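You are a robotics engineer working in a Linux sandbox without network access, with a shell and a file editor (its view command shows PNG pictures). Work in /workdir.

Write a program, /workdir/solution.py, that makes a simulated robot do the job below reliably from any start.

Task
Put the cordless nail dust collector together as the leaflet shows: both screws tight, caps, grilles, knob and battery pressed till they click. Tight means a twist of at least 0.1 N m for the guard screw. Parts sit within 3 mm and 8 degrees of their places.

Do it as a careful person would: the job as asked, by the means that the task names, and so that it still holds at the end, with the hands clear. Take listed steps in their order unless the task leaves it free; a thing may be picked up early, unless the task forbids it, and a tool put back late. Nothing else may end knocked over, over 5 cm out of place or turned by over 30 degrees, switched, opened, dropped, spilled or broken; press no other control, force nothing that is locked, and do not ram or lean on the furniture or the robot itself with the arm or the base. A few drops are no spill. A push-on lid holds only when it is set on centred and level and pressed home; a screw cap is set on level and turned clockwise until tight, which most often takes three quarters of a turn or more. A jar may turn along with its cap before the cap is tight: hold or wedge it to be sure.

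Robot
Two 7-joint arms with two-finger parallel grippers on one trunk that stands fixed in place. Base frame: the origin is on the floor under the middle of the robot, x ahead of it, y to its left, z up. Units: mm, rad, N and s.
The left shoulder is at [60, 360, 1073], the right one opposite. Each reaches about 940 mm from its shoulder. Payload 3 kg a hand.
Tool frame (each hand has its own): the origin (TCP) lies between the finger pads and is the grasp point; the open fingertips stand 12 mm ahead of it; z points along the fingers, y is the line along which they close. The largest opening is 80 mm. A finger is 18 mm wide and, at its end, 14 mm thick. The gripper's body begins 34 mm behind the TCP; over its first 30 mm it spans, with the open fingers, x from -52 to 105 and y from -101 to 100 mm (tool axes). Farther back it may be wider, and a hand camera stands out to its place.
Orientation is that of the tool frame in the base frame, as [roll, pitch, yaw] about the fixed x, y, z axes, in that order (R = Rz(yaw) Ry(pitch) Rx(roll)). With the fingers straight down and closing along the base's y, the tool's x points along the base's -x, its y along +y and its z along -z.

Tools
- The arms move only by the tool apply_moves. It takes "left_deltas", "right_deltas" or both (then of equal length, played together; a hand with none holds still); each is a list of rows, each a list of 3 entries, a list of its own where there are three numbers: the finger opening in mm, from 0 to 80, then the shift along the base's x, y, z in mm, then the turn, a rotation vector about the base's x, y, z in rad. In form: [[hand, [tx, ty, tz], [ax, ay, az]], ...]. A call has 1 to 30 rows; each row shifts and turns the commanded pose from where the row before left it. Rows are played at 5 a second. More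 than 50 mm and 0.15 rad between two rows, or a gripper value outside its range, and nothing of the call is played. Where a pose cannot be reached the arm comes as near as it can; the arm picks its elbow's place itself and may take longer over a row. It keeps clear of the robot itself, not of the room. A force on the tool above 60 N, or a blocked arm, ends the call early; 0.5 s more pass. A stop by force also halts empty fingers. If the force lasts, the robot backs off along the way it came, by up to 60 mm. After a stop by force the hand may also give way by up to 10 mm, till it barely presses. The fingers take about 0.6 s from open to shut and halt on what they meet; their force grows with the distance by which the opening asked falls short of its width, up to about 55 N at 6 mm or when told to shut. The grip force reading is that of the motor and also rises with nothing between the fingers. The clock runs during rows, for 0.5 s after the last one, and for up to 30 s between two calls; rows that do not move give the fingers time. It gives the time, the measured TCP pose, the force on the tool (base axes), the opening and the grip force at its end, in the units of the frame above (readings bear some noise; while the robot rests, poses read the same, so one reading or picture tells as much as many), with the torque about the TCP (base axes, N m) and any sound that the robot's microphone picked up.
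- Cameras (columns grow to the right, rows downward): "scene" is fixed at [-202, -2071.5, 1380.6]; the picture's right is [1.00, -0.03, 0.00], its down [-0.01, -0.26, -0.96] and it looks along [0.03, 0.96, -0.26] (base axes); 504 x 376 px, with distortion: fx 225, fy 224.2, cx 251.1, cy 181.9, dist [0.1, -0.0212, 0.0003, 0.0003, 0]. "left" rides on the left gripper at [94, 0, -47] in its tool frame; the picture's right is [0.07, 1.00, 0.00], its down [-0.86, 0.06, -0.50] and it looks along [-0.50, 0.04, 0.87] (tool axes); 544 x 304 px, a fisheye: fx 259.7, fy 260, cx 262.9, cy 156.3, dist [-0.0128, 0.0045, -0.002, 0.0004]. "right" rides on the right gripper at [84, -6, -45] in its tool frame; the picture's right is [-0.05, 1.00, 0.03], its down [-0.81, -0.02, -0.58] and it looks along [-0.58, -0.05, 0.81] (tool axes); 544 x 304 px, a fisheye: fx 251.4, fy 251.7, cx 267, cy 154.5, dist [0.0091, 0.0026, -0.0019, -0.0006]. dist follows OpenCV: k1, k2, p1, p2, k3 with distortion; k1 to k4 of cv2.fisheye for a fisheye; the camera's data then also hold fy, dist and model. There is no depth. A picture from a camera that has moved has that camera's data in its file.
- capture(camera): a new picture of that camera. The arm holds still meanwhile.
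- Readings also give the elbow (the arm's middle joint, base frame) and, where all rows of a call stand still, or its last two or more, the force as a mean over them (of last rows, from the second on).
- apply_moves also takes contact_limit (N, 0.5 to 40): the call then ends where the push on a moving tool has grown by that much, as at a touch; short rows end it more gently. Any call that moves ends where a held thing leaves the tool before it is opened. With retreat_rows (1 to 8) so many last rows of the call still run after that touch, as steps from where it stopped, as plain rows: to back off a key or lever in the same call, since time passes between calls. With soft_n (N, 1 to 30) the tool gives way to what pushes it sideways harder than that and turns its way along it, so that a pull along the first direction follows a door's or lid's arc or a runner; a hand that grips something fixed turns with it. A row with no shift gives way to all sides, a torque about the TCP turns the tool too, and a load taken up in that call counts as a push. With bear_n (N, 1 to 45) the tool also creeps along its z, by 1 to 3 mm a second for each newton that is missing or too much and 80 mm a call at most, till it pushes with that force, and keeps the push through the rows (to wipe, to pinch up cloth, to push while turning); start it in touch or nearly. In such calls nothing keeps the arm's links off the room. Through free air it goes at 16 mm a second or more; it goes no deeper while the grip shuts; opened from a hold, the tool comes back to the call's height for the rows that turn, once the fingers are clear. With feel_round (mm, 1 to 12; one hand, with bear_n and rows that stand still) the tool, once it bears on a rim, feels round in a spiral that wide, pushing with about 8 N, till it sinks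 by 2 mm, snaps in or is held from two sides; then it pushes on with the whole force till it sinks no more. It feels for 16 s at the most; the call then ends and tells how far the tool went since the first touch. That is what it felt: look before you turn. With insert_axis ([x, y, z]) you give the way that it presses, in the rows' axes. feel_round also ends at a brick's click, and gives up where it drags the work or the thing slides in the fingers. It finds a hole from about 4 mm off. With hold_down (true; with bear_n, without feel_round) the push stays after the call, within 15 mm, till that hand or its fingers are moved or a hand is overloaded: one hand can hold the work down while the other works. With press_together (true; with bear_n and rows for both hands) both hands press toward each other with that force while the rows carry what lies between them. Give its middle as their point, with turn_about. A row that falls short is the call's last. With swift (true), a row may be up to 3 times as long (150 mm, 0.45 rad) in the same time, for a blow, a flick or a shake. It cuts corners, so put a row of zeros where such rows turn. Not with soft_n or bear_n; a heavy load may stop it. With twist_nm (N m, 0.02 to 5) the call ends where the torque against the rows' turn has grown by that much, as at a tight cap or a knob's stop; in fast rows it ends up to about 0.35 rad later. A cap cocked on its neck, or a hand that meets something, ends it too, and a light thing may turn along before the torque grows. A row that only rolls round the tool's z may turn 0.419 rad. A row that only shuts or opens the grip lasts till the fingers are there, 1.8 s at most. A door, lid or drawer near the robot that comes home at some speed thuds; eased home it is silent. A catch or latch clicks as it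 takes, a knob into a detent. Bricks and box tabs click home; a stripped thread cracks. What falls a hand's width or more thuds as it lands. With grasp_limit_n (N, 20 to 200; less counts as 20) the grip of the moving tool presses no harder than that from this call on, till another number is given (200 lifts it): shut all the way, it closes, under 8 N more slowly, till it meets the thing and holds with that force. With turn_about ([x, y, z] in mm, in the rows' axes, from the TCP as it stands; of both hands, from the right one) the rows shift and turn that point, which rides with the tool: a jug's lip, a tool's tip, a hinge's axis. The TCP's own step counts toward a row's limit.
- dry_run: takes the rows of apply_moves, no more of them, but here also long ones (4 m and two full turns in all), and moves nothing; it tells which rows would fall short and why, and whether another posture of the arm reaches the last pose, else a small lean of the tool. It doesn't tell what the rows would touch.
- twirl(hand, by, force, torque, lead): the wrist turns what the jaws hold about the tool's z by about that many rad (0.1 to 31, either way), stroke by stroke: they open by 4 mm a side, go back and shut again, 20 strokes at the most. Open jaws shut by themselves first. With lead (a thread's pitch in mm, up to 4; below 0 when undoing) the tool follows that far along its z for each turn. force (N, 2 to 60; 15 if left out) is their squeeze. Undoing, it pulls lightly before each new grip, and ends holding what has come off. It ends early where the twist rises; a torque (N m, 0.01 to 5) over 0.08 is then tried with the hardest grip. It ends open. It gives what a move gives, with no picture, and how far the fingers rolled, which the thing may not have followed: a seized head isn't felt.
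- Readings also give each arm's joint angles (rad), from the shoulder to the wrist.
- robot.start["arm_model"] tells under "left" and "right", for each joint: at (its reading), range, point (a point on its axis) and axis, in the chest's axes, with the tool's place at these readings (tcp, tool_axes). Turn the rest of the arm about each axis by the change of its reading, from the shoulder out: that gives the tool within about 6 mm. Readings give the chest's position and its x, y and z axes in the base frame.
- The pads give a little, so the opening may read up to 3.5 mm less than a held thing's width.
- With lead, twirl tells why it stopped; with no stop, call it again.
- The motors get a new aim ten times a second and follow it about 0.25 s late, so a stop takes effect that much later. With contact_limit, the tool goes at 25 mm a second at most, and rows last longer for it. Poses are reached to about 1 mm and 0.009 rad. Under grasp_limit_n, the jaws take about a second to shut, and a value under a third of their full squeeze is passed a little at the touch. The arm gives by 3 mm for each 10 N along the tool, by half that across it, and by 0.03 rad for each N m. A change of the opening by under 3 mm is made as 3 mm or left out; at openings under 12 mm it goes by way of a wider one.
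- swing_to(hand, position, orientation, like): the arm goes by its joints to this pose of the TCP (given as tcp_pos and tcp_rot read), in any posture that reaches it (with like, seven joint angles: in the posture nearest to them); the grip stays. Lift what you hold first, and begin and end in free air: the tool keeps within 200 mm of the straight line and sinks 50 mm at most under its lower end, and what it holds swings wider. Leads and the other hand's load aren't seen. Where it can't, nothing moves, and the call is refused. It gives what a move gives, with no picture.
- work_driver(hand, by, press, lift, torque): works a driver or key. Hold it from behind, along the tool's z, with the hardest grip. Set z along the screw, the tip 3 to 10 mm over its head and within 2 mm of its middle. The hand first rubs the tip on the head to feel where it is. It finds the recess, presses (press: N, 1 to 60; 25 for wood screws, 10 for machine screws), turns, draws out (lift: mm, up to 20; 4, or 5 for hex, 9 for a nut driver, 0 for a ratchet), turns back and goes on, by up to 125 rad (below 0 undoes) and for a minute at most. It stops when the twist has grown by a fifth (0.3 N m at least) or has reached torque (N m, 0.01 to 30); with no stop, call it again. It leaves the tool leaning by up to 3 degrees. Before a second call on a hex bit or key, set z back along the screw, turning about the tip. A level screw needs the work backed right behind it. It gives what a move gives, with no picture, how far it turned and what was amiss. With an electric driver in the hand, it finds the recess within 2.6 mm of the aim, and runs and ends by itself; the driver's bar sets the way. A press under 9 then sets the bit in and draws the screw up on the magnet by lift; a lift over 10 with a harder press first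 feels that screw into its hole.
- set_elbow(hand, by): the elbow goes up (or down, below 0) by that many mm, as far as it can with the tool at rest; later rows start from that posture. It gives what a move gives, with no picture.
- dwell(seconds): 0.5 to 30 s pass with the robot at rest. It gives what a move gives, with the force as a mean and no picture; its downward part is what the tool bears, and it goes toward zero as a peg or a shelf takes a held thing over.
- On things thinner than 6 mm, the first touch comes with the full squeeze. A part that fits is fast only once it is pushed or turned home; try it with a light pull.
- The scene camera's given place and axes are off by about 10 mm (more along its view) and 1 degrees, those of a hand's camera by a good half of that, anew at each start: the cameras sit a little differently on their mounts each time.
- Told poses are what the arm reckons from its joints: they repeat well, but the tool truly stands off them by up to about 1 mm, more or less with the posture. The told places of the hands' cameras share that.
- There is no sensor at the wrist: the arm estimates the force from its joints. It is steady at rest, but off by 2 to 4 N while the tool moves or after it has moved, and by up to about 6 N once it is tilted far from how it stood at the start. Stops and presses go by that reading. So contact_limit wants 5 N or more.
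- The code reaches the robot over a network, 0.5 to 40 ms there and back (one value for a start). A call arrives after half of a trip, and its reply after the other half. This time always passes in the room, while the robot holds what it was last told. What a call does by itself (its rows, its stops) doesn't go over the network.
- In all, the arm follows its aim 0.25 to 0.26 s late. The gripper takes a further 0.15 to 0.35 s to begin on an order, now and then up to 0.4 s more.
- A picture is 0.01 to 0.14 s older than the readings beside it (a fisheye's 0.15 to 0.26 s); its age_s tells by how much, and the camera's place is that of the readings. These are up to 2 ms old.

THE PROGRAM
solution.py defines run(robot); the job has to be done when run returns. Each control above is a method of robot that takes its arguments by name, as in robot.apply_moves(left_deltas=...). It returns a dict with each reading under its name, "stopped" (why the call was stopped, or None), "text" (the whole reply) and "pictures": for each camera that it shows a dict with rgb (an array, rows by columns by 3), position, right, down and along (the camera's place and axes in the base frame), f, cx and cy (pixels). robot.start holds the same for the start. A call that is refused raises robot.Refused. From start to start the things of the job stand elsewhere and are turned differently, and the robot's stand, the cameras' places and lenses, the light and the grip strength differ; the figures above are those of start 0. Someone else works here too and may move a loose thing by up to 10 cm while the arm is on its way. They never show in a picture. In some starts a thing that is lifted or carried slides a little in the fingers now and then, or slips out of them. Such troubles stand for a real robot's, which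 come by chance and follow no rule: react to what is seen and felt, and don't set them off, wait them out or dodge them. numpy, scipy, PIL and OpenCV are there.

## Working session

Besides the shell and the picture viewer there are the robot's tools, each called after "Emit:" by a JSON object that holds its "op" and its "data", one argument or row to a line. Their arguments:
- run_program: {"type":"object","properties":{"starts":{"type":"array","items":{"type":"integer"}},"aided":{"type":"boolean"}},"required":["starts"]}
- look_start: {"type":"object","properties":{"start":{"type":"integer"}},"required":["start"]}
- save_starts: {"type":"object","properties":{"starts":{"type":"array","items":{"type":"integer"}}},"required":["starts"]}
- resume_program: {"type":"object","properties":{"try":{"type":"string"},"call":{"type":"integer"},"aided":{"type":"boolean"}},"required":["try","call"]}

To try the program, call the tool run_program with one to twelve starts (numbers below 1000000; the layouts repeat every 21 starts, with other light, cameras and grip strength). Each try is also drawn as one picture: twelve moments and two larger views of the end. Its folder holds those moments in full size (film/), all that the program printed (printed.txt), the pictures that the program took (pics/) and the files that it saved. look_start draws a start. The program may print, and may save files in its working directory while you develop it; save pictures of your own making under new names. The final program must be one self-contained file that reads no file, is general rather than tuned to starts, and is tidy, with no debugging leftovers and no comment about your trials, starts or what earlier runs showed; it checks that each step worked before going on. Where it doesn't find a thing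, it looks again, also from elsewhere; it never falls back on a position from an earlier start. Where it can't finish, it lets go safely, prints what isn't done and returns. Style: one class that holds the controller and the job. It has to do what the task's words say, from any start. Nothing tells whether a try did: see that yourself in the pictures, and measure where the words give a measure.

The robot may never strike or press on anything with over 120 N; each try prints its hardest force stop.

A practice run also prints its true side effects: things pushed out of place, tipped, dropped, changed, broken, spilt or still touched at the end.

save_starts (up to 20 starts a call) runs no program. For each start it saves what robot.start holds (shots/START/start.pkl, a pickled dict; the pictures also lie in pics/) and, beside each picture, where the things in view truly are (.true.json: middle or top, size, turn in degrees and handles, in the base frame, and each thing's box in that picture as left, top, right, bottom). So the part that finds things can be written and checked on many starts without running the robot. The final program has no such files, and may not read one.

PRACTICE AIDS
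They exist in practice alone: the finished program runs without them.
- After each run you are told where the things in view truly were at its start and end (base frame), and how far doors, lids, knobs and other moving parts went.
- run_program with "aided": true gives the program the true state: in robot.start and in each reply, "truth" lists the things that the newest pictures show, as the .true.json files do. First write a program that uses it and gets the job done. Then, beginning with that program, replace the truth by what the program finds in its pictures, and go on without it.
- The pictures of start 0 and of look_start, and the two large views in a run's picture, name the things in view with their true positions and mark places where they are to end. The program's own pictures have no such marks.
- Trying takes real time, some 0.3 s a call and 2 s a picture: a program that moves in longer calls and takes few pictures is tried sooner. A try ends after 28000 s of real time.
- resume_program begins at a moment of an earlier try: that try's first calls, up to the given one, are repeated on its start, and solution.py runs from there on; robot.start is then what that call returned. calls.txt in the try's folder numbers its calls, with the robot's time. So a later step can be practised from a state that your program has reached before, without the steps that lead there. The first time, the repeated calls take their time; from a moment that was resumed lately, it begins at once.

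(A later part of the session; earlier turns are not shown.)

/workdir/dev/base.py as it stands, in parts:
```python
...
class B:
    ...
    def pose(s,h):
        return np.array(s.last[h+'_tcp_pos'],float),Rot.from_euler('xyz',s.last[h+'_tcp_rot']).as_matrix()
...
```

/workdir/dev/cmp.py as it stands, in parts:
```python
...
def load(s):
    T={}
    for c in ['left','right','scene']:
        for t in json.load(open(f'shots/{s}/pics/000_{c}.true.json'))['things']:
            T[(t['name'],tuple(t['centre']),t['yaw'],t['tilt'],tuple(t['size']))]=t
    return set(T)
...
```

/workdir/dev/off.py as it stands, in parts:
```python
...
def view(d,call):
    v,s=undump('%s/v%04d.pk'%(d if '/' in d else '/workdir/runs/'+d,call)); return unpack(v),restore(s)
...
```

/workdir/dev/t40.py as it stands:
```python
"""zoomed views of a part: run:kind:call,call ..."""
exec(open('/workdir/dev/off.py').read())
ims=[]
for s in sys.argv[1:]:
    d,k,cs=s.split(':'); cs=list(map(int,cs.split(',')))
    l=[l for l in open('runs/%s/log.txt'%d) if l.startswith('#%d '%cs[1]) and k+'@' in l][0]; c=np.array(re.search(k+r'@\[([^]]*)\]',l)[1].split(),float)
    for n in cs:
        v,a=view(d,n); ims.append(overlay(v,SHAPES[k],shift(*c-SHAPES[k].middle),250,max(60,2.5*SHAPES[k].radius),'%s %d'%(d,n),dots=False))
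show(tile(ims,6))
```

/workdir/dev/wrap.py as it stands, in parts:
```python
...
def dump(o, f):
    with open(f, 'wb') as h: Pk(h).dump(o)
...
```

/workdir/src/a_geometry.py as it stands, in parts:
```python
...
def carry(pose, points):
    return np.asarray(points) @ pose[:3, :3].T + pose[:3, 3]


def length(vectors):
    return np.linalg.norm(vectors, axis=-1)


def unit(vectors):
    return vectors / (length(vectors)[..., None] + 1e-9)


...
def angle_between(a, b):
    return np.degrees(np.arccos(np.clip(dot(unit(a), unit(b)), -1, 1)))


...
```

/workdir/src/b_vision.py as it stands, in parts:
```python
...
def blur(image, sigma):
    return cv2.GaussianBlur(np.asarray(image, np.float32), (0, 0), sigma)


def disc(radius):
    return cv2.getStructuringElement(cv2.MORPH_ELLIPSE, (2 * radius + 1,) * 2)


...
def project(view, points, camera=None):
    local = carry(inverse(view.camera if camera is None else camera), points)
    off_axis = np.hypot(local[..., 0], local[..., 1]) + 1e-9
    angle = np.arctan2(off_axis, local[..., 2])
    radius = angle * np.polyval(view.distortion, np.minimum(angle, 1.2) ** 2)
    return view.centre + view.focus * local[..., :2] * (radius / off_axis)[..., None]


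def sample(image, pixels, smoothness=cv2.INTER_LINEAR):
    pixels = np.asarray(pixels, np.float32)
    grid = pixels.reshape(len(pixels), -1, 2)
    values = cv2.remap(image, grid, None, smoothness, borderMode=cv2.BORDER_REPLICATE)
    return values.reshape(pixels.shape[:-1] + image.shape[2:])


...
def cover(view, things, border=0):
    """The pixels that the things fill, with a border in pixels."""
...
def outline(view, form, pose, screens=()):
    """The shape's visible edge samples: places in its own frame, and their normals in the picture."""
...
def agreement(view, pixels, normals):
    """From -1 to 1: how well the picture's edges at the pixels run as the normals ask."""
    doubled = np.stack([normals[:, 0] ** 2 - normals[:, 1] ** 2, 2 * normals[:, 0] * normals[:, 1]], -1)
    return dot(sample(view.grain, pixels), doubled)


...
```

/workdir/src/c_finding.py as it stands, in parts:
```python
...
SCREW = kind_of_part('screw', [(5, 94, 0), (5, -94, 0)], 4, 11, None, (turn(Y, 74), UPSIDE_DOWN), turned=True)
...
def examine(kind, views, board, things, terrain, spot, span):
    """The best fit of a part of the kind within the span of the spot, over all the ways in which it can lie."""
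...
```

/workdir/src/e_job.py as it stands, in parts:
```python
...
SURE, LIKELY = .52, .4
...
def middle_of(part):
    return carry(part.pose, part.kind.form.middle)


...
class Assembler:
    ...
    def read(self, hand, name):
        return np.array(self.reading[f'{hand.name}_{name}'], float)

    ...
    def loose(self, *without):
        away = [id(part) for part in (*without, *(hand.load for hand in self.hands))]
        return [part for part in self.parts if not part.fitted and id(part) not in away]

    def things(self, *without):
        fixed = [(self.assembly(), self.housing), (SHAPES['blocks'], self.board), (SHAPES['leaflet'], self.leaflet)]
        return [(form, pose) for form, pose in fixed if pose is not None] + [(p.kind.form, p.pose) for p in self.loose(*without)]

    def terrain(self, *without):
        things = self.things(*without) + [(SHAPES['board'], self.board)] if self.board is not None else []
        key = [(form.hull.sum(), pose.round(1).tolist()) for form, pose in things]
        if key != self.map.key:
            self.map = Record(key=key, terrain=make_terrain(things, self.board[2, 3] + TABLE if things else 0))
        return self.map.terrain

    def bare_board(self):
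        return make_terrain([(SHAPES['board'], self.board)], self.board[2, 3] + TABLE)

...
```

```bash
cd /workdir
cat dev/off.py; python3 dev/t40.py 048_start33:screw:383,385 048_start33:screw:417,419,415 048_start33:screw:503,505,507,509 048_start36:screw:361,363,365
```

```text
"""offline helpers"""
import glob,sys
exec(''.join(open(f).read() for f in sorted(glob.glob('/workdir/src/*.py')))+open('/workdir/dev/wrap.py').read())
np.set_printoptions(precision=2,suppress=True,linewidth=170)
def rundir(n,r='*'): return sorted(glob.glob('/workdir/runs/%s_start%s'%(r,n)))[-1]
def view(d,call):
    v,s=undump('%s/v%04d.pk'%(d if '/' in d else '/workdir/runs/'+d,call)); return unpack(v),restore(s)
def surveyed(n):
    d=os.path.dirname(sorted(glob.glob('/workdir/runs/*_start%d/close.pk'%n))[-1]); V,s=undump(d+'/survey.pk'); return d,[unpack(v) for v in V],restore(s)
def truths(views):
    T=[]
    for v in views[::-1]:
        for t in v.truth:
            if not any(u['name']==t['name'] and length(np.subtract(u['centre'],t['centre']))<9 for u in T): T.append(t)
    return T
def show(im,f=os.environ.get('OUT','/workdir/v/a.png')): cv2.imwrite(f,np.clip(im,0,255).astype(np.uint8)[:,:,::-1])
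def tile(ims,cols):
    ims=ims or [np.zeros((1,170,3),np.uint8)]
    h=max(i.shape[0] for i in ims); w=max(i.shape[1] for i in ims); M=np.zeros((h*((len(ims)+cols-1)//cols),w*cols,3),np.uint8)
    for k,i in enumerate(ims): M[k//cols*h:k//cols*h+i.shape[0],k%cols*w:k%cols*w+i.shape[1]]=i
    return M
def overlay(v,form,pose,size=260,half=None,text='',screens=(),dots=True):
    u=project(v,carry(pose,form.hull)); c=(u.min(0)+u.max(0))/2; half=half or min(272,(u.max(0)-u.min(0)).max()/2*1.25+4); k=size/2/half
    A=np.array([[-k,0,size/2+k*c[0]],[0,-k,size/2+k*c[1]]]); im=cv2.warpAffine((255*(v.image/255)**.75).astype(np.uint8),A,(size,size),flags=cv2.INTER_CUBIC)
    if dots:
      for m in match_edges([v],form,pose,2,screens):
        for a,o,w in zip(project(v,carry(pose,m.place)),m.offset,m.weight): cv2.circle(im,tuple(np.round((A@np.r_[a,1])*8).astype(int).tolist()),8,(0,255,0) if abs(o)<.8 and w>.1 else (255,0,0),-1,cv2.LINE_AA,3)
    cv2.putText(im,text,(2,12),0,.42,(255,255,0),1); return im
def survey_of(d):
    """survey views (calibrated) and the state after the survey"""
    ck=sorted(glob.glob(d+'/ck*.pk'))[1]; a=restore(ck); V=[]
    for f in sorted(glob.glob(d+'/v*.pk'))[1:13]:
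        v,s=undump(f); v=unpack(v); h=[h for h in a.hands if h.name==v.hand][0]; v.camera=shift(*h.offset)@v.camera@h.correction; V.append(v)
    return V,a
```

View /workdir/v/a.png

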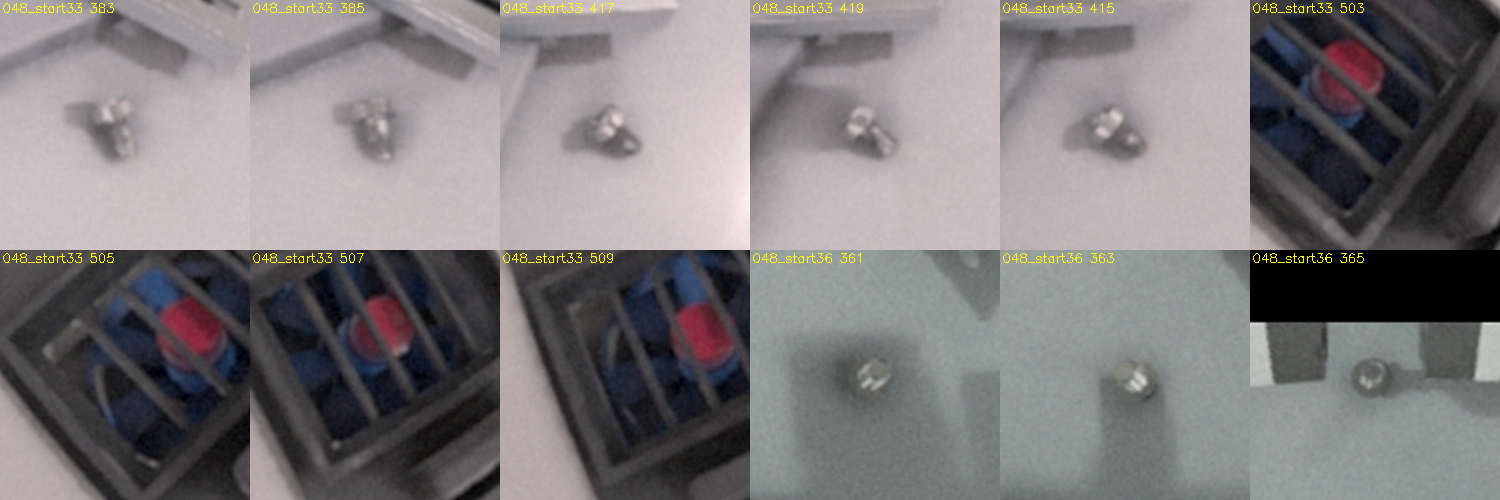

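```bash
cd /workdir && cat src/d_planning.py
```

```text
# ---------------------------------------------------------------- where a hand can go

SIDE = {'left': 1, 'right': -1}
DOWN = turn(Y, 180)
REACH, FINGERTIP = 12, 12.5
SPARE = 8
CAMERA = np.array([88, 0, -45])
MAP_CORNER, MAP_SIZE = np.array([200, -900]), np.array([1100, 1700])


def sheet(x_from, x_to, half_y, z, step=10):
    return lattice(np.linspace(x_from, x_to, int((x_to - x_from) / step) + 2),
                   np.linspace(-half_y, half_y, int(2 * half_y / step) + 2), [z])


BODY = np.vstack([sheet(-19, 19, 104, -33.5), lattice((-30, 30), spread(100, 14), [-100]),
                  sheet(-52, -24, 17, -44), sheet(-53, -52, 17, -77), sheet(76, 103, 22, -42), sheet(110, 111, 22, -62),
                  lattice((-34, 34), (-88, -60, 60, 88), [-125]),
                  [turn(Z, a)[:3, 0] * 47 - Z * z for a in range(0, 360, 30) for z in (104, 135, 170, 220, 280)]])
FINGER = np.vstack([lattice(spread(9, 3), np.linspace(0, 14.5 + SPARE / 2, 7), [FINGERTIP])]
                   + [lattice(spread(9.5, 4.75), (0, back / 2, back), [z])
                      for z, back in ((5, 20), (-3, 22), (-12, 26), (-24, 30))])


def finger_points(widths):
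    """Points of both fingers, over their way from a little open to shut on the widths."""
    one = FINGER + np.multiply.outer(widths, Y / 2)[..., None, :]
    return np.concatenate([one, one * (1, -1, 1)], -2)


def carry_each(poses, points):
    return points @ poses[:, :3, :3].transpose(0, 2, 1) + poses[:, None, :3, 3]


def make_terrain(things, table):
    """The height of the things over each square mm of the table, as it is and widened by several margins.

    A further layer tells how bad each place is for something to fall on.
    """
    heights = np.full(MAP_SIZE, table, np.float32)
    for form, pose in things:
        back = inverse(pose)
        rise = SLABS @ back[:3, 2] + 1e-9
        for solid in form.solids:
            corners = np.clip(carry(pose, solid.hull)[:, :2] - MAP_CORNER, 0, MAP_SIZE - 2).astype(int)
            window = tuple(slice(a, b + 2) for a, b in zip(corners.min(0), corners.max(0)))
            start = ((np.moveaxis(np.mgrid[window], 0, -1) + MAP_CORNER) @ back[:3, :2].T + back[:3, 3]) @ SLABS.T
            near, far = (solid.low - .5 - start) / rise, (solid.high + .5 - start) / rise
            bottom, top = np.minimum(near, far).max(-1), np.maximum(near, far).min(-1)
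            heights[window] = np.maximum(heights[window], np.where(bottom < top, top, 0))
    relief = heights - np.float32(table + BOARD - TABLE)
    hazard = cv2.blur(np.clip(relief / 15, 0, 1), (30, 30)) + cv2.blur(np.clip(-relief, 0, 4), (80, 80))
    return {'hazard': hazard, **{margin: cv2.dilate(heights, disc(margin)) for margin in (0, 2, 4, 6, 9, 15)}}


def cells(points):
    x, y = ((points[..., axis] - (MAP_CORNER[axis] - .5)).astype(int) for axis in (0, 1))
    return x * MAP_SIZE[1] + y


def headroom(terrain, margin, points):
    """How far the points are above whatever stands within the margin of them."""
    return points[..., 2] - terrain[margin].take(cells(points), mode='clip')


def strain(terrain, shoulder, tools):
    """How awkward the arm's easiest posture is at each pose of the tool; infinite where it has none."""
    roll = np.arange(-195, 106, 7.5)
    sine, cosine = np.sin(np.radians(roll))[:, None], np.cos(np.radians(roll))[:, None]
    x, y, z, place = (tools[:, None, :3, column] for column in range(4))
    outward = -cosine * x - np.sign(shoulder[1]) * sine * y
    wrist = place - 207 * z - 88 * outward
    span, line = length(wrist - shoulder), unit(wrist - shoulder)
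    crook = np.arccos(np.clip((392.8 ** 2 + span ** 2 - 326.6 ** 2) / (2 * 392.8 * span), -1, 1)) + .2116
    ahead, aside = dot(line, z), dot(line, outward)
    opening = np.cos(crook) / np.hypot(ahead, aside)
    room = headroom(terrain, 15, wrist[..., None, :] + lattice((-25, 25), (-25, 25), [0])).min(-1)
    costs = []
    for branch in BOTH:
        bend = np.arctan2(aside, ahead) + branch * np.arccos(np.minimum(opening, 1))
        forearm = np.cos(bend)[..., None] * z + np.sin(bend)[..., None] * outward
        elbow = line * np.cos(crook)[..., None] - forearm
        swivel = angle_between(elbow, Z - line * line[..., 2:])
        winding = angle_between(np.cross(z, outward), np.cross(line, elbow))
        cost = ((swivel / 70) ** 2 + (winding / 150) ** 2 + ((roll + 45) / 170) ** 4
                + (np.maximum(span - 665, 0) / 28) ** 2 + 4 * np.maximum(.3 - bend, 0))
        possible = (opening < 1) & (span < 711) & (swivel < 75) & (winding < 145) & (bend > -.3) & (room > 65)
        costs.append(np.where(possible, cost, np.inf).min(1))
    return np.minimum(*costs)


def crowding(terrain, tools, widths):
    """How close the hand comes to things at each pose of the tool; infinite where it would touch."""
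    body, tips = carry_each(tools, BODY), carry_each(tools, finger_points(widths))
    cost = np.zeros(len(tools))
    for penalty, beside_tips, beside_body, below_body in ((np.inf, 2, 6, 1.5), (2.5, 4, 9, 3.5), (.6, 6, 15, 10)):
        cost[headroom(terrain, beside_body, body).min(1) < below_body] += penalty
        cost[headroom(terrain, beside_tips, tips).min(1) < -3] += penalty
    return cost


def appraise(terrain, shoulders, tools, widths, floors=0):
    """For each arm, the cost of each pose of the tool. The fingertips must stay above the floors."""
    costs = np.full((len(shoulders), len(tools)), np.inf)
    lowest = tools[:, 2, 3] - dot(np.abs(tools[:, 2, :3]), np.stack(np.broadcast_arrays(9, widths / 2 + 14, FINGERTIP), -1))
    candidates = np.flatnonzero((tools[:, 2, 2] < -.24) & (np.abs(tools[:, 2, 1]) < .6) & (lowest > floors - .4))
    for batch in np.array_split(candidates, len(candidates) // 1000 + 1):
        cost = crowding(terrain, tools[batch], widths[batch]) + 1.5 * (1 + tools[batch, 2, 2]) + 2 * np.abs(tools[batch, 2, 1])
        batch, cost = batch[np.isfinite(cost)], cost[np.isfinite(cost)]
        for arm, shoulder in enumerate(shoulders):
            costs[arm, batch] = cost + strain(terrain, shoulder, tools[batch])
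    return costs


def way_out(tool):
    """The most upward direction that runs along the fingers' pads."""
    return unit(Z - tool[:3, 1] * tool[2, 1])


def lean_and_yaw(tool):
    """Splits the tool's turn into a lean from straight down and a yaw."""
    lean = unit(np.cross(-Z, tool[:3, 2])) * angle_between(-Z, tool[:3, 2])
    return lean, rotation_of(twist(np.r_[0, 0, 0, -lean]) @ tool @ DOWN)[2]


def easy_yaw(shoulder, point):
    """The yaw at which the wrist is in the middle of its range, with the tool at the point."""
    away = point - shoulder
    return np.degrees(np.arctan2(away[1], away[0])) - 45 * np.sign(shoulder[1])


def route(shoulder, start, goal):
    """Poses from start to goal, along which the wrist turns the way that its range allows."""
    ends = []
    for tool in (start, goal):
        (lean, yaw), middle = lean_and_yaw(tool), easy_yaw(shoulder, tool[:3, 3])
        ends.append(np.r_[tool[:3, 3], lean, (yaw - middle + 180) % 360 - 180 + middle])
    count = int(max(length((ends[1] - ends[0])[:3]) / 42, length((ends[1] - ends[0])[3:]) / 7)) + 1
    return np.array([twist(values) @ turn(Z, values[6]) @ DOWN for values in np.linspace(*ends, 4 * count + 1)])


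def flight(terrain, shoulder, start, goal, points, load, floor):
    """Poses that take the points of the hand and of its load up, over the floor and all things, and down to the goal.

    A load stays low, and over the bare board where it can.
    """
    tools = route(shoulder, start, goal)
    bows = lattice(spread(90, 30), spread(90, 30), [0])[:, None] * np.sin(np.linspace(0, np.pi, len(tools)))[:, None]
    hazards = terrain['hazard'].take(cells(carry_each(tools, load) + bows[:, :, None]), mode='clip').sum(-1) / max(len(load), 1)
    costs = length(bows).max(1) / 15 + dot(hazards[:, 1:] + .15, length(np.diff(tools[:, :3, 3] + bows, axis=1)))
    apart = np.abs(np.subtract.outer(*[np.arange(len(tools))] * 2))
    for bow in bows[[*costs.argsort(), len(bows) // 2]]:
        way = tools.copy()
        way[:, :3, 3] += bow
        swept = carry_each(way, np.vstack([points, load]))
        room = np.minimum(headroom(terrain, 15, swept) - 14, swept[..., 2] - floor).min(1)
        room[[0, -1]] = np.minimum(room[[0, -1]], 0 if len(load) else np.inf)
        needed = (way[:, 2, 3] - room - 9 * np.maximum(apart - (3 if len(load) else 6), 0)).max(1)
        way[:, 2, 3] = needed if len(load) else np.maximum(way[:, 2, 3], needed)
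        if np.isfinite(strain(terrain, shoulder, way[4:-1:4])).all():
            break
    return [way[0]] * int(way[0, 2, 3] > start[2, 3]) + [*way[::4], way[-1], goal]


def steps(start, goal, stride=48., swing=8.4):
    """Evenly spaced poses after start up to goal."""
    change = np.r_[goal[:3, 3] - start[:3, 3], rotation_of(goal @ inverse(start))]
    count = int(max(length(change[:3]) / stride, length(change[3:]) / swing)) + 1
    return [shift(*start[:3, 3]) @ twist(change * k / count) @ shift(*-start[:3, 3]) @ start for k in range(1, count + 1)]


def within_reach(terrain, shoulder, tool):
    """The tool's pose, drawn toward the shoulder until the arm gets there with ease."""
    inward = unit((shoulder - tool[:3, 3]) * (1, 1, 0))
    tools = np.array([shift(*inward * distance) @ tool for distance in range(0, 250, 10)])
    return tools[(strain(terrain, shoulder, tools) + np.arange(len(tools))).argmin()]


def cheapest(costs, choices):
    arm, best = np.unravel_index(costs.argmin(), costs.shape)
    return Record(cost=costs.min(), arm=arm, choice=choices[best])


def viewpoints(terrain, shoulders, target, radius, floor, ridge):
    """An arm, and two poses of its tool side by side from which its camera has a clear, close look at the target.

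    Where the direction of a ridge is given, they stand well to either side of it.
    """
    options = lattice((0, 15, 30), range(0, 360, 20), (0, 15), (.42, .75), np.array([95, 110, 130, 160]) + .8 * radius)
    tools = np.array([shift(*target) @ turn(Y, -lean) @ turn(Z, yaw) @ turn(Y, pitch) @ DOWN
                      @ shift(*distance * (slant * X - Z) - CAMERA) for lean, yaw, pitch, slant, distance in options])
    pairs = [tools @ shift(0, (27 + .3 * radius + 50 * length(ridge)) * side, 0) for side in BOTH]
    sight = carry_each(tools, CAMERA[None])[:, 0] - target
    costs = np.tile(.035 * length(sight) + (angle_between(sight, Z) / 25) ** 2 + 6 * (tools[:, :3, 1] @ ridge) ** 2,
                    (len(shoulders), 1))
    for poses in pairs:
        swept = carry_each(poses, np.vstack([BODY, finger_points(80)]))
        rays = target + (carry_each(poses, CAMERA[None]) - target) * np.linspace(.3, 1, 12)[:, None]
        clear = (headroom(terrain, 15, swept).min(1) > 14) & (swept[..., 2].min(1) > floor)
        costs += np.where(clear, 0, np.inf) + sum(2 * (headroom(terrain, m, rays).min(1) < 0) for m in (0, 9, 15))
        costs += [strain(terrain, shoulder, poses) / 3 for shoulder in shoulders]
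    return cheapest(costs, np.stack(pairs, 1))


def pressing(terrain, shoulders, point, aims):
    """An arm, and a pose of its tool that sets the shut fingertips on the point."""
    options = lattice((0, 8, 16, 26), range(0, 360, 15))
    tools = np.array([shift(*point) @ turn(Z, yaw) @ turn(Y, side * lean) @ shift(-8.5 * side * (lean > 0), 0, REACH) @ DOWN
                      for side in BOTH for lean, yaw in options])
    effort = [length(tools[:, :3, 3] - aim[:3, 3]) / 300 + angle_between(tools[:, :3, 0], aim[:3, 0]) / 120 for aim in aims]
    return cheapest(appraise(terrain, shoulders, tools, np.zeros(len(tools))) + effort + np.tile(options[:, 0], 2) / 8, tools)


def pushing(terrain, shoulder, board, block, way):
    """A pose of the tool that sets the shut fingers beside a block of the board, to push it that way along x."""
    low, high = block.hull.min(0), block.hull.max(0)
    options = lattice((5, 8, 11), spread((high - low)[1] / 2 + 2, 6), range(0, 360, 90))
    sideways, lopsided = options[:, 2] % 180 > 0, np.abs(np.abs(options[:, 1] + (low + high)[1] / 2) - 238)
    tools = np.array([board @ shift((low if way > 0 else high)[0] - way * (gap + 9.5 + 11 * thick), (low + high)[1] / 2 + y,
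                                    BOARD + FINGERTIP + 2.5) @ turn(Z, yaw) @ DOWN for (gap, y, yaw), thick in zip(options, sideways)])
    return cheapest(appraise(terrain, [shoulder], tools, np.zeros(len(tools))) + .1 * options[:, 0] + .02 * lopsided + sideways, tools)


def onlooking(terrain, shoulder, target, busy):
    """Two poses from which a hand watches the target from different sides while the other hand is busy above it."""
    tools = np.array([shift(*target) @ turn(Z, yaw) @ shift(-100, 0, 110) @ turn(Y, -38) @ DOWN for yaw in range(0, 360, 10)])
    points = np.vstack([BODY, finger_points(80)[::5]])
    gaps = np.array([cdist(swept, carry(busy, points)).min() for swept in carry_each(tools, points)])
    costs = appraise(terrain, [shoulder], tools, np.full(len(tools), 80))[0] + np.where(gaps > 45, 100 / gaps, np.inf)
    costs += angle_between(tools[:, :2, 2], (target - shoulder)[:2] - 400 * np.sign(shoulder[1]) * Y[:2]) ** 2 / 2000
    pairs = np.array([(first, (first + apart) % 36) for first in range(36) for apart in (7, 5, 3)])
    return cheapest((costs[pairs].sum(1) + np.tile((0, 1, 5), 36))[None], tools[pairs])


# ---------------------------------------------------------------- how to hold and move a part

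def grip(tool, width, cost, seats=True):
    """A way to hold a part, with the camera on either side. seats: it is exact enough to seat the part."""
    return [Record(tool=tool @ DOWN @ turn(Z, a), width=width, cost=cost, seats=seats) for a in (0, 180)]


def leaning_grips(width, floor, leans, frame=np.eye(4), cost=0.):
    """Grips across the part's axis, leaning toward x, with the fingers' low corner at the floor."""
    corners = np.interp(leans, (0, 15, 30, 45, 70), (9, 7, 5, 4.5, -1))
    return [g for lean, corner in zip(leans, corners) for g in
            grip(frame @ shift(corner, 0, floor) @ turn(Y, lean) @ shift(-9, 0, FINGERTIP), width, cost + min(lean, 30) / 25)]


def tumbling_grips(width, height, floor):
    leans = (0, 10, 20, 32, 44, 56, 68)
    return (leaning_grips(width, floor, leans) + leaning_grips(width, floor, leans, shift(0, 0, height) @ UPSIDE_DOWN)
            + grip(shift(FINGERTIP - 6, 0, height / 2) @ ON_SIDE, width, 1.5))


GRIPS = {
    'fan': leaning_grips(18, 9, (0, 10, 20, 32)),
    'cap': tumbling_grips(17, 10, 1.3),
    'guard': leaning_grips(8, 11, (0, 10, 20, 32, 42)),
    'screw': leaning_grips(11, 11.2, [0]) + grip(shift(-4.6, 0, 8.8) @ turn(Y, 74) @ shift(-9, 0, FINGERTIP), 11, 1) + [
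        g for yaw in range(0, 360, 30) for lean in (0, 15, 30) for g in
        grip(turn(Y, -74) @ shift(10, 0, -2) @ turn(Z, yaw) @ shift(9 - lean / 6, 0, 0) @ turn(Y, lean)
             @ shift(-9, 0, FINGERTIP), 11 + 5 * abs(np.sin(np.radians(yaw))),
             2 + lean / 15 + 3 * abs(np.sin(np.radians(yaw))), False)]
    + leaning_grips(11, .8, (0, 15, 26, 38, 48), shift(0, 0, 15) @ UPSIDE_DOWN),
    'filter': leaning_grips(70, 9.5, (0, 10, 20, 32, 42), turn(Z, 90)) + leaning_grips(50, 6, (0, 10, 20, 32, 42)),
    'grille': leaning_grips(56, 4.5, (0, 10, 20, 32, 42)) + leaning_grips(76, 3, (0, 10, 20, 32, 42), turn(Z, 90), 4),
    'battery': leaning_grips(60, 30, (0, 10, 20, 32, 45, 58, 70, 76)) + grip(shift(7, 0, 23) @ ON_SIDE, 60, 0, False)
    + grip(shift(7, 0, 23) @ ON_SIDE @ turn(Z, 90), 46, 0, False) + leaning_grips(20, 30, (0, 15, 30), turn(Z, 90)),
    'knob': tumbling_grips(26, 16, 4),
    'rest': [g for roll, width in ((0, 34), (90, 24)) for depth in (18, 10) for y in (0, 20, -20)
             for yaw, leans in ((90, (0, 15)), (-90, [15])) for g in
             leaning_grips(width, 29 - width / 2 - depth, leans, shift(0, y, 21) @ turn(Y, roll) @ turn(Z, yaw), (abs(y) + 18 - depth) / 15)],
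    'driver': [g for lean in (50, 56, 62) for z in (166, 172) for g in
               grip(shift(0, 0, z) @ turn(Y, -lean) @ shift(0, 0, 3), 33, (lean - 50) / 8)[:1]]
    + [g for lean in (70, 90, 110) for z, width in ((114, 27), (150, 32), (170, 33)) for g in
       grip(shift(0, 0, z) @ turn(Y, -lean) @ shift(0, 0, 5), width, (abs(lean - 90) + abs(z - 150)) / 20, False)],
}
TOPPLING = {'cap': (0, 10, -10, 20, -20), 'knob': (0, 10, -10, 20, -20), 'battery': (0, 7, -7), 'rest': (0, 15, -15, 31, -31),
            'screw': (0, 30, 40)}
RELAY_COST = 4
HALF_TURNS = np.array([turn(Z, 0), turn(Z, 180)])


def free_spots(terrain, board, count=12):
    """The middles of the widest bare patches of the board, except behind the housing."""
    points = carry(board, lattice(np.arange(-174, 166, 2), spread(444, 2), [BOARD])).reshape(170, -1, 3)
    room = cv2.distanceTransform((np.abs(headroom(terrain, 0, points)) < 2.5).astype(np.uint8), cv2.DIST_L2, 5) * 2
    room[130:, 130:-130] = 0
    spots = []
    while len(spots) < count and room.max() > 24:
        spots.append(points[np.unravel_index(room.argmax(), room.shape)])
        room[length(points - spots[-1]) < 85] = 0
    return spots


def stop(pose, landings=None, cost=0., seat=False):
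    """A pose that a part can rest in, and the poses from which it settles there when let go."""
    return Record(pose=pose, landings=landings or [pose], cost=cost, seat=seat)


def relays(kind, terrain, board):
    """The stops on the bare board where the part can be set down and taken anew."""
    stops, level = [], board[2, 3] + BOARD
    for spot, attitude in itertools.product(free_spots(terrain, board, 18), kind.attitudes[:1 if kind is SCREW else None]):
        brink = max(*np.abs(carry(inverse(board), spot)[:2]) - (85, 360), 0) / 25
        for yaw in range(0, 360 if kind.turned or attitude is ON_SIDE else 180, 30 if kind.form.radius < 60 else 15):
            pose = resting(kind.form, board @ turn(Z, yaw) @ attitude, spot, level)
            footprint = carry(pose, kind.form.sparse) * (1, 1, 0) + level * Z
            if headroom(terrain, 9, footprint).min() > -2.5 and headroom(terrain, 0, footprint).max() < 2.5:
                tilts = TOPPLING.get(kind.name, [0])[:1 if kind is REST and attitude[2, 2] > .99 else None]
                stops.append(stop(pose, [resting(kind.form, pose @ turn(Y, a), spot, level) for a in tilts],
                                  RELAY_COST + (headroom(terrain, 15, footprint).min() < -2.5) + brink))
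    return stops


def holds(kind, terrain, shoulders, groups, spins):
    """For each group of a part's poses, each arm and each grip: the least cost, and the pose that has it."""
    grips = GRIPS[kind.name]
    poses = np.array([pose @ spin for group in groups for pose in group for spin in spins])
    floors = np.repeat([carry(pose, kind.form.hull)[:, 2].min() for group in groups for pose in group], len(spins) * len(grips))
    tilts = np.repeat([angle_between(pose[:3, 2], group[0][:3, 2]) for group in groups for pose in group], len(spins))
    tools = (poses[:, None] @ np.array([g.tool for g in grips])).reshape(-1, 4, 4)
    costs = appraise(terrain, shoulders, tools, np.tile([g.width for g in grips], len(poses)), floors)
    costs = costs.reshape(len(shoulders), len(poses), -1) + tilts[:, None] / 12
    ends = np.cumsum([0] + [len(group) * len(spins) for group in groups])
    return (np.array([costs[:, a:b].min(1) for a, b in zip(ends, ends[1:])]),
            np.array([poses[a + costs[:, a:b].argmin(1)] for a, b in zip(ends, ends[1:])]))


def picks(kind, terrain, shoulders, pose):
    """For each arm and each grip: the least cost of taking the part, and its pose once the fingers have shut.

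    The shutting fingers can roll the wrist rest a little.
    """
    rolls = (0, 10, -10, 20, -20) if kind is REST and pose[2, 2] < .99 else [0]
    costs, poses = holds(kind, terrain, shoulders, [[pose @ shift(0, 0, 21) @ turn(Y, a) @ shift(0, 0, -21) for a in rolls]], kind.spins)
    return costs[0], poses[0]


def dragging(kind, terrain, shoulders, pose, board):
    """The direction in which a hemmed-in part comes within the hands' grasp soonest."""
    ways, hull = np.array([(board @ turn(Z, angle))[:3, 0] for angle in range(0, 360, 30)]), carry(pose, kind.form.sparse)
    costs, least = np.full((1, len(ways)), np.inf), min(headroom(terrain, 0, hull).min(), 0) - 3
    for index, way in enumerate(ways):
        for distance in (12, 24, 45, 75):
            if distance > 8 * costs.min() or headroom(terrain, 0, hull + np.arange(3, distance, 3)[:, None, None] * way).min() < least:
                break
            cost = picks(kind, terrain, shoulders, shift(*distance * way) @ pose)[0].min() + distance / 8
            costs[0, index] = min(costs[0, index], cost)
    return cheapest(costs, ways)


def next_hop(kind, terrain, shoulders, start, goal, stops, doubts, aside=False):
    """The first pick and place on the cheapest way from start to goal, by way of any of the stops.

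    doubts adds a cost for each arm and grip at the start. With aside, the hop must end on a stop.
    """
    grips, places = GRIPS[kind.name], [goal] + stops
    costs, poses = {}, {}
    for action, groups in (('take', [[s.pose] for s in places]), ('put', [s.landings for s in places])):
        found = [holds(kind, terrain, shoulders, some, spins) for some, spins in
                 ((groups[:1], kind.spins), (groups[1:], HALF_TURNS)) if some]
        costs[action], poses[action] = (np.concatenate(column) for column in zip(*found))
    costs['put'] += [[[s.cost + (g.cost if g.seats or not s.seat else np.inf) for g in grips]] for s in places]
    remaining = np.r_[0, np.full(len(stops), 50. if aside else np.inf)]
    for _ in range(3):
        onward = (costs['put'] + remaining[:, None, None]).min(0)
        remaining = np.minimum(remaining, (costs['take'] + onward).min((1, 2)))
    remaining[0] = np.inf if aside else 0
    first, spun = picks(kind, terrain, shoulders, start)
    total = first + doubts + costs['put'] + remaining[:, None, None]
    place, arm, way = np.unravel_index(total.argmin(), total.shape)
    return Record(cost=total.min(), arm=arm, way=way, grip=grips[way], start=spun[arm, way],
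                  end=poses['put'][place, arm, way], stop=places[place])


def driver_stroke(terrain, shoulder, head, held, bearing):
    """The poses of the screwdriver, its tip on a screw's head, along a good quarter of a clockwise turn.

    The fingers point about bearing degrees inward of the arm's own direction, which keeps the wrist bent.
    """
    poses = head @ DRIVER.spins[::-1]
    tools = poses @ inverse(held)
    best = carry(turn(Z, -bearing * np.sign(shoulder[1])), head[:3, 3] - shoulder)
    costs = appraise(terrain, [shoulder], tools, np.full(36, 33))[0] + (angle_between(tools[:, :2, 2], best[:2]) / 60) ** 2
    strokes = (np.arange(36)[:, None] + np.arange(11)) % 36
    return cheapest(costs[strokes].mean(1)[None], poses[strokes])
```

```bash
cd /workdir && for f in runs/04[0-8]_start*/log.txt; do awk -v f=$f '/ plan screw /{way=$6} / pick screw /{p=$0; n=0; w=way; on=1; next} on && /grasp=200/{match($0,/w[0-9.]+\//); wd=substr($0,RSTART,RLENGTH); match(p,/t[0-9]+\/[0-9]+/); t=substr(p,RSTART,RLENGTH); match(p,/\] \[[^]]*\]/); l=substr(p,RSTART+2,RLENGTH-2); split(f,a,"/"); if (t !~ /t74\/74/ || wd !~ /w(9|10)\./) print a[2], $1, "way", w, l, t, wd; on=0}' $f; done; grep -n "screw" src/a_geometry.py; grep -n -A12 "^def fingers" src/a_geometry.py
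```

```text
042_start2 298 way 28 [-0.  0.] t74/74 w14.8/
042_start21 224 way 3 [0. 0.]  w9.4/
042_start7 274 way 17 [0. 0.] t74/74 w14.5/
043_start1 195 way 2 [-0. -0.] t74/75 w9.6/
043_start1 257 way 17 [-0.  0.] t74/74 w14.6/
043_start11 364 way 0 [ 0. -0.] t0/0 w0.0/
043_start15 191 way 29 [-0.  0.] t74/74 w14.5/
043_start3 190 way 28 [0. 0.] t74/74 w14.6/
045_start15 192 way 29 [-0.  0.] t74/74 w14.5/
045_start19 268 way 25 [ 1. -4.] t74/74 w14.0/
045_start3 279 way 17 [0. 0.] t74/74 w14.6/
045_start5 266 way 28 [0. 0.] t74/74 w14.6/
046_start5 196 way 2 [ 0. -0.]  w9.8/
046_start5 293 way 28 [ 0. -0.] t74/74 w14.6/
047_start22 303 way 84 [ -5. -48.] t180/74 w2.7/
047_start22 340 way 23 [-0.  0.] t74/74 w14.6/
047_start23 288 way 28 [-0. -0.] t74/74 w14.5/
047_start24 326 way 23 [0. 0.] t74/74 w14.6/
047_start25 320 way 13 [ 7. 14.] t48/74 w2.8/
047_start27 316 way 50 [ 13. -27.] t74/75 w9.0/
047_start27 331 way 2 [ 0. -0.] t74/75 w9.7/
047_start28 346 way 17 [ 0. -0.] t74/74 w14.4/
048_start28 310 way 17 [0. 0.] t74/74 w14.6/
048_start33 513 way 0 [-40. -14.] t42/74 w0.0/
048_start36 331 way 28 [-0.  0.] t74/74 w14.5/
048_start36 367 way 84 [ 36. -32.] t180/180 w3.2/
048_start36 404 way 82 [ 22. -31.] t180/180 w3.2/
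048_start37 343 way 35 [ 0. -0.] t74/74 w12.0/
214:    'screw': shape(cylinder(0, 0, 1.7, 0, 2.5), cylinder(0, 0, 2.7, 2.5, 11), cylinder(0, 0, 5.2, 11, 15, .3),
183:def fingers(opening):
184-    return shape(*[box(0, s * (opening / 2 + 7.3), 9.3, 8, -12, 12.7) for s in BOTH],
185-                 *[box(0, s * (opening / 2 + 14), 12, 15, -60, -6) for s in BOTH])
186-
187-
188-def pad(side):
189-    """The edges of an open finger's pad that its own camera sees."""
190-    return piece([np.r_[8.5, side * y, z, Y, X, X, 0] for y in np.arange(41.5, 49) for z in (-7.2, 9.8)]
191-                 + [np.r_[8.5, side * 49.5, z, Z, X, X, 0] for z in np.arange(-5.5, 9.5, 1.5)]
192-                 + [np.r_[-8.5, side * 40, z, Z, X, X, 0] for z in (-6, -4.5, -3, 5.5, 7, 8.5)])
193-
194-
195-SHAPES = {
```

```bash
cd /workdir && nproc; free -m | head -2; cat dev/par.sh; cat dev/t23.py | head -30; grep -h "inspect .* screw@" runs/04[3-8]_start*/log.txt | wc -l; df -h /workdir | tail -1
```

```text
2
               total        used        free      shared  buff/cache   available
Mem:            3984         330        3696          13         163        3654
export OMP_NUM_THREADS=1 OPENBLAS_NUM_THREADS=1
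OUT=/workdir/v/p1.png python $1 1 2 3 4 5 6 > /tmp/p1.txt 2>&1 &
OUT=/workdir/v/p2.png python $1 7 13 15 16 20 > /tmp/p2.txt 2>&1; wait; cat /tmp/p1.txt /tmp/p2.txt
python -c "
import cv2,numpy as np
a=[cv2.imread('/workdir/v/p%d.png'%i) for i in (1,2)]; cv2.imwrite('/workdir/v/a.png',np.vstack(a))"
"""offline: take_stock on survey views, then dry planning of the whole job"""
exec(open('/workdir/dev/off.py').read())
import io
SC=undump('dev/screws.pk')
for n in map(int,sys.argv[1:]):
    d,V,a=surveyed(n); a.places={'board':a.board}; a.doubts={}; a.done=[]; DEV.log=io.StringIO(); T=truths(V); t0=time.time(); out=[]
    def inspect(kind,spot,part=None):
        out.append('?'+kind.name[:3])
        for m,c,z,vs,t,st in SC:
            if m==n and kind is SCREW and length((c-spot)[:2])<12: out[-1]+='+'; vs=[unpack(v) for v in vs]; f=examine(SCREW,vs,a.board,a.things(),a.bare_board(),spot,9); out[-1]+='%.2f/%.0f'%(f.share,angle_between(f.pose[:3,2],Z)); f.share=max(f.share,.6); f.views=vs; return f
        return Record(share=0,pose=None,views=[])
    a.inspect=inspect; a.take_stock(V); del a.inspect
    for p in a.parts:
        t=min([t for t in T if t['name']==NAMES[p.kind.name]],key=lambda t:length(middle_of(p)-t['centre']))
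        if length(middle_of(p)-t['centre'])>5: out.append('BAD '+versus(p.kind.name,p.pose,T))
    print(n,len(a.parts),'%.0fs'%(time.time()-t0),*out); dump(state(a),'dev/stock%d.pk'%n)
    if os.environ.get('V'): print(DEV.log.getvalue())
show(tile([],1))
295
/dev/vda        252G  7.7G   74G  10% /
```

```bash
cd /workdir && cat > dev/t41.py <<'E'
"""screw inspections of earlier runs, re-examined under variants: t41.py half variant..."""
exec(open('/workdir/dev/off.py').read())
cases=[]
for f in sorted(glob.glob('runs/04[3-9]_start*/log.txt')+glob.glob('runs/05*_start*/log.txt')):
    d=os.path.dirname(f); calls=sorted(int(os.path.basename(v)[1:5]) for v in glob.glob(d+'/v*.pk'))
    for l in open(f):
        m=re.match(r'#(\d+) inspect (\S+) screw@\[([^]]*)\] err\[([^]]*)\] t(\d+)/(\d+)',l)
        if m:
            n=int(m[1]); c=np.array(m[3].split(),float); e=np.array(m[4].split(),float)
            cases.append((d,[k for k in calls if k<=n][-2:],c,e,int(m[6]),float(m[2])))
def lay(radius,soft,black=0):
    def layers(image):
        o=_layers(image); g=blur(np.log(image.mean(-1)+8),.5)
        peaks=cv2.morphologyEx(g,cv2.MORPH_TOPHAT,disc(radius))
        if black: peaks=peaks+black*cv2.morphologyEx(g,cv2.MORPH_BLACKHAT,disc(radius))
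        o['glint']=peaks/(peaks+soft); return o
    return layers
_layers=layers; _merits=merits
def mer(w,ring):
    def merits(view, form, pose, shifts, screens):
        place, normals = outline(view, form, pose, screens)
        if not len(place): return np.zeros(len(shifts))
        points = carry(pose, place); pixels = project(view, points)
        slopes = np.stack([project(view, points + axis) - pixels for axis in np.eye(3)])
        merit = (agreement(view, pixels + np.tensordot(shifts, slopes, 1), normals) - .2).sum(1)
        m=cover(view, [(form, pose)]); inside = np.argwhere(m)[::2, ::-1]
        if not len(inside): return merit
        merit += w * sample(view.glint, inside + (shifts @ slopes.mean(1))[:, None]).mean(1)
        if ring:
            c=pixels.mean(0); out=pixels+6*unit(pixels-c)
            merit -= ring * sample(view.glint, out + (shifts @ slopes.mean(1))[:, None]).mean(1)
        return merit
    return merits
half=int(sys.argv[1])
for var in sys.argv[2:]:
    if var!='src':
        r,s,b,w,ring=map(float,var.split(',')); layers=lay(int(r),s,b); merits=mer(w,ring)
    out=[]; rng=np.random.default_rng(1)
    for i,(d,cs,c,e,tilt,old) in list(enumerate(cases))[half::2]:
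        vs=[view(d,k) for k in cs]; a=vs[-1][1]; vs=[v for v,_ in vs]; true=length(e[:2])<8
        spot=(c-e if true else c)+np.r_[rng.uniform(-2,2,2),0]
        part=[p for p in a.loose() if p.kind is SCREW and length(middle_of(p)-spot)<14]; th=a.things(*part)
        f=examine(SCREW,vs,a.board,th,a.bare_board(),spot,9); f.evidence*=1.15
        if spot[2]>a.board[2,3]-30: f=examine(SCREW,vs,a.board,th,a.terrain(*part),spot,9)
        out.append((i,d[5:],cs,true,f.share,length(carry(f.pose,SCREW.form.middle)-(c-e)),angle_between(f.pose[:3,2],Z),tilt,old))
    pickle.dump(out,open('/tmp/s41_%s_%d.pk'%(var,half),'wb'))
E
cat > dev/t42.py <<'E'
import pickle,glob,sys,numpy as np
np.set_printoptions(precision=2,linewidth=170)
for var in sys.argv[1:]:
    o=sorted(sum((pickle.load(open('/tmp/s41_%s_%d.pk'%(var,h),'rb')) for h in (0,1)),[]))
    T=[x for x in o if x[3]]; F=[x for x in o if not x[3]]
    print(var,len(T),len(F),'true low',np.sort([x[4] for x in T])[:9],'med %.2f'%np.median([x[4] for x in T]),'false high',np.sort([x[4] for x in F])[::-1][:9],'| bad att',sum(abs(x[6]-x[7])>15 for x in T),'err>1.5',sum(x[5]>1.5 for x in T),'err>2.5',sum(x[5]>2.5 for x in T),'mean %.2f'%np.mean([min(x[5],2.5) for x in T]))
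E
export OMP_NUM_THREADS=1 OPENBLAS_NUM_THREADS=1
time (python3 dev/t41.py 0 src & python3 dev/t41.py 1 src; wait); python3 dev/t42.py src
```

```text
src 239 54 true low [0.34 0.37 0.38 0.38 0.43 0.45 0.45 0.47 0.49] med 0.72 false high [1.2  1.17 1.14 1.14 1.13 1.1  0.77 0.72 0.5 ] | bad att 4 err>1.5 49 err>2.5 7 mean 1.12
real	2m42.765s
user	5m0.428s
sys	0m8.538s
```

```bash
cd /workdir && python3 - <<'E'
import pickle
o=sorted(sum((pickle.load(open('/tmp/s41_src_%d.pk'%h,'rb')) for h in (0,1)),[]))
for x in o:
    if (not x[3] and x[4]>.3) or (x[3] and (x[4]<.5 or x[5]>2.5 or abs(x[6]-x[7])>15)): print(x[1],x[2],x[3],'%.2f e%.1f t%.0f/%d old %.2f'%x[4:])
E
export OMP_NUM_THREADS=1 OPENBLAS_NUM_THREADS=1
V="5,.15,0,225,150 3,.15,.5,225,150 4,.08,0,200,150"
time (python3 dev/t41.py 0 $V & python3 dev/t41.py 1 $V; wait); python3 dev/t42.py $V
```

```text
043_start11 [350, 352] False 0.33 e66.4 t73/0 old 0.00
043_start11 [354, 356] True 0.93 e8.3 t53/0 old 0.93
043_start11 [358, 360] True 1.01 e8.1 t59/0 old 1.04
043_start3 [41, 43] False 1.10 e268.4 t74/74 old 1.08
043_start3 [261, 263] False 1.13 e297.6 t74/74 old 1.15
043_start3 [289, 291] False 1.14 e297.8 t74/74 old 1.15
043_start3 [293, 295] False 1.17 e295.1 t74/74 old 1.16
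043_start3 [323, 325] False 1.20 e296.8 t74/74 old 1.20
043_start3 [327, 329] False 1.14 e294.8 t74/74 old 1.18
045_start14 [36, 38] True 0.65 e2.5 t88/74 old 0.66
045_start19 [77, 79] True 0.49 e1.8 t74/74 old 0.51
045_start19 [349, 351] True 0.50 e1.8 t74/74 old 0.49
046_start13 [41, 43] True 0.87 e3.7 t74/74 old 0.88
046_start14 [36, 38] True 0.65 e2.5 t74/74 old 0.65
047_start22 [36, 38] True 0.60 e5.8 t180/74 old 0.60
047_start22 [51, 53] True 0.45 e0.8 t74/74 old 0.46
047_start22 [296, 298] True 0.50 e1.0 t74/74 old 0.58
047_start23 [41, 43] True 0.63 e9.3 t21/74 old 0.63
047_start25 [37, 39] True 0.50 e1.4 t74/74 old 0.50
047_start25 [45, 47] True 0.50 e1.9 t74/74 old 0.51
047_start25 [49, 51] False 0.50 e101.7 t104/74 old 0.11
047_start25 [314, 316] True 0.43 e1.2 t74/74 old 0.46
048_start33 [54, 56] False 0.31 e120.6 t74/74 old 0.31
048_start33 [115, 117] True 0.50 e0.6 t74/74 old 0.50
048_start33 [383, 385] True 0.38 e0.4 t74/74 old 0.38
048_start33 [409, 411] True 0.34 e0.5 t74/74 old 0.34
048_start33 [413, 415] True 0.45 e0.6 t74/74 old 0.41
048_start33 [447, 449] True 0.38 e0.9 t74/74 old 0.38
048_start33 [473, 475] True 0.37 e1.2 t74/74 old 0.37
048_start33 [477, 479] True 0.47 e0.3 t74/74 old 0.45
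048_start33 [494, 496] False 0.41 e1078.1 t74/74 old 0.18
048_start33 [503, 505] False 0.72 e68.8 t74/0 old 0.80
048_start33 [507, 509] False 0.77 e71.2 t84/0 old 0.78
5,.15,0,225,150 239 54 true low [0.35 0.39 0.41 0.43 0.54 0.57 0.57 0.58 0.59] med 0.88 false high [0.95 0.94 0.93 0.93 0.93 0.84 0.63 0.6  0.59] | bad att 4 err>1.5 45 err>2.5 10 mean 1.12
3,.15,.5,225,150 239 54 true low [0.44 0.48 0.5  0.51 0.52 0.52 0.52 0.54 0.54] med 0.82 false high [1.09 1.07 1.07 1.05 1.05 1.01 0.57 0.37 0.36] | bad att 5 err>1.5 46 err>2.5 8 mean 1.10
4,.08,0,200,150 239 54 true low [0.37 0.41 0.43 0.44 0.53 0.54 0.54 0.55 0.58] med 0.81 false high [0.81 0.8  0.79 0.73 0.73 0.72 0.59 0.52 0.45] | bad att 3 err>1.5 44 err>2.5 7 mean 1.09
real	9m0.103s
user	16m46.480s
sys	0m25.061s
```

```bash
cd /workdir && sed -i "s/^    T=\[x for x in o if x\[3\]\]/    o=[x for x in o if x[1] not in ('043_start3','043_start11')]; T=[x for x in o if x[3]]/" dev/t42.py
export OMP_NUM_THREADS=1 OPENBLAS_NUM_THREADS=1
V="3,.15,1,200,180 4,.15,.5,225,200 3,.1,.5,260,260"
time (python3 dev/t41.py 0 $V & python3 dev/t41.py 1 $V; wait); python3 dev/t42.py src 3,.15,.5,225,150 $V
```

```text
src 230 46 true low [0.34 0.37 0.38 0.38 0.43 0.45 0.45 0.47 0.49] med 0.72 false high [0.77 0.72 0.5  0.41 0.31 0.29 0.27 0.26 0.26] | bad att 2 err>1.5 46 err>2.5 5 mean 1.11
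3,.15,.5,225,150 230 46 true low [0.44 0.48 0.5  0.51 0.52 0.52 0.52 0.54 0.54] med 0.81 false high [0.57 0.36 0.36 0.32 0.32 0.31 0.3  0.3  0.29] | bad att 3 err>1.5 44 err>2.5 6 mean 1.09
3,.15,1,200,180 230 46 true low [0.39 0.41 0.42 0.44 0.44 0.44 0.44 0.45 0.45] med 0.71 false high [0.39 0.37 0.36 0.33 0.32 0.31 0.3  0.29 0.28] | bad att 7 err>1.5 73 err>2.5 31 mean 1.29
4,.15,.5,225,200 230 46 true low [0.48 0.5  0.52 0.55 0.55 0.56 0.57 0.57 0.58] med 0.83 false high [0.55 0.49 0.44 0.43 0.43 0.43 0.4  0.39 0.39] | bad att 4 err>1.5 67 err>2.5 32 mean 1.27
3,.1,.5,260,260 230 46 true low [0.47 0.52 0.54 0.56 0.57 0.57 0.57 0.57 0.6 ] med 0.92 false high [0.47 0.43 0.43 0.42 0.4  0.38 0.37 0.36 0.36] | bad att 4 err>1.5 60 err>2.5 19 mean 1.19
real	9m22.271s
user	17m19.438s
sys	0m27.266s
```

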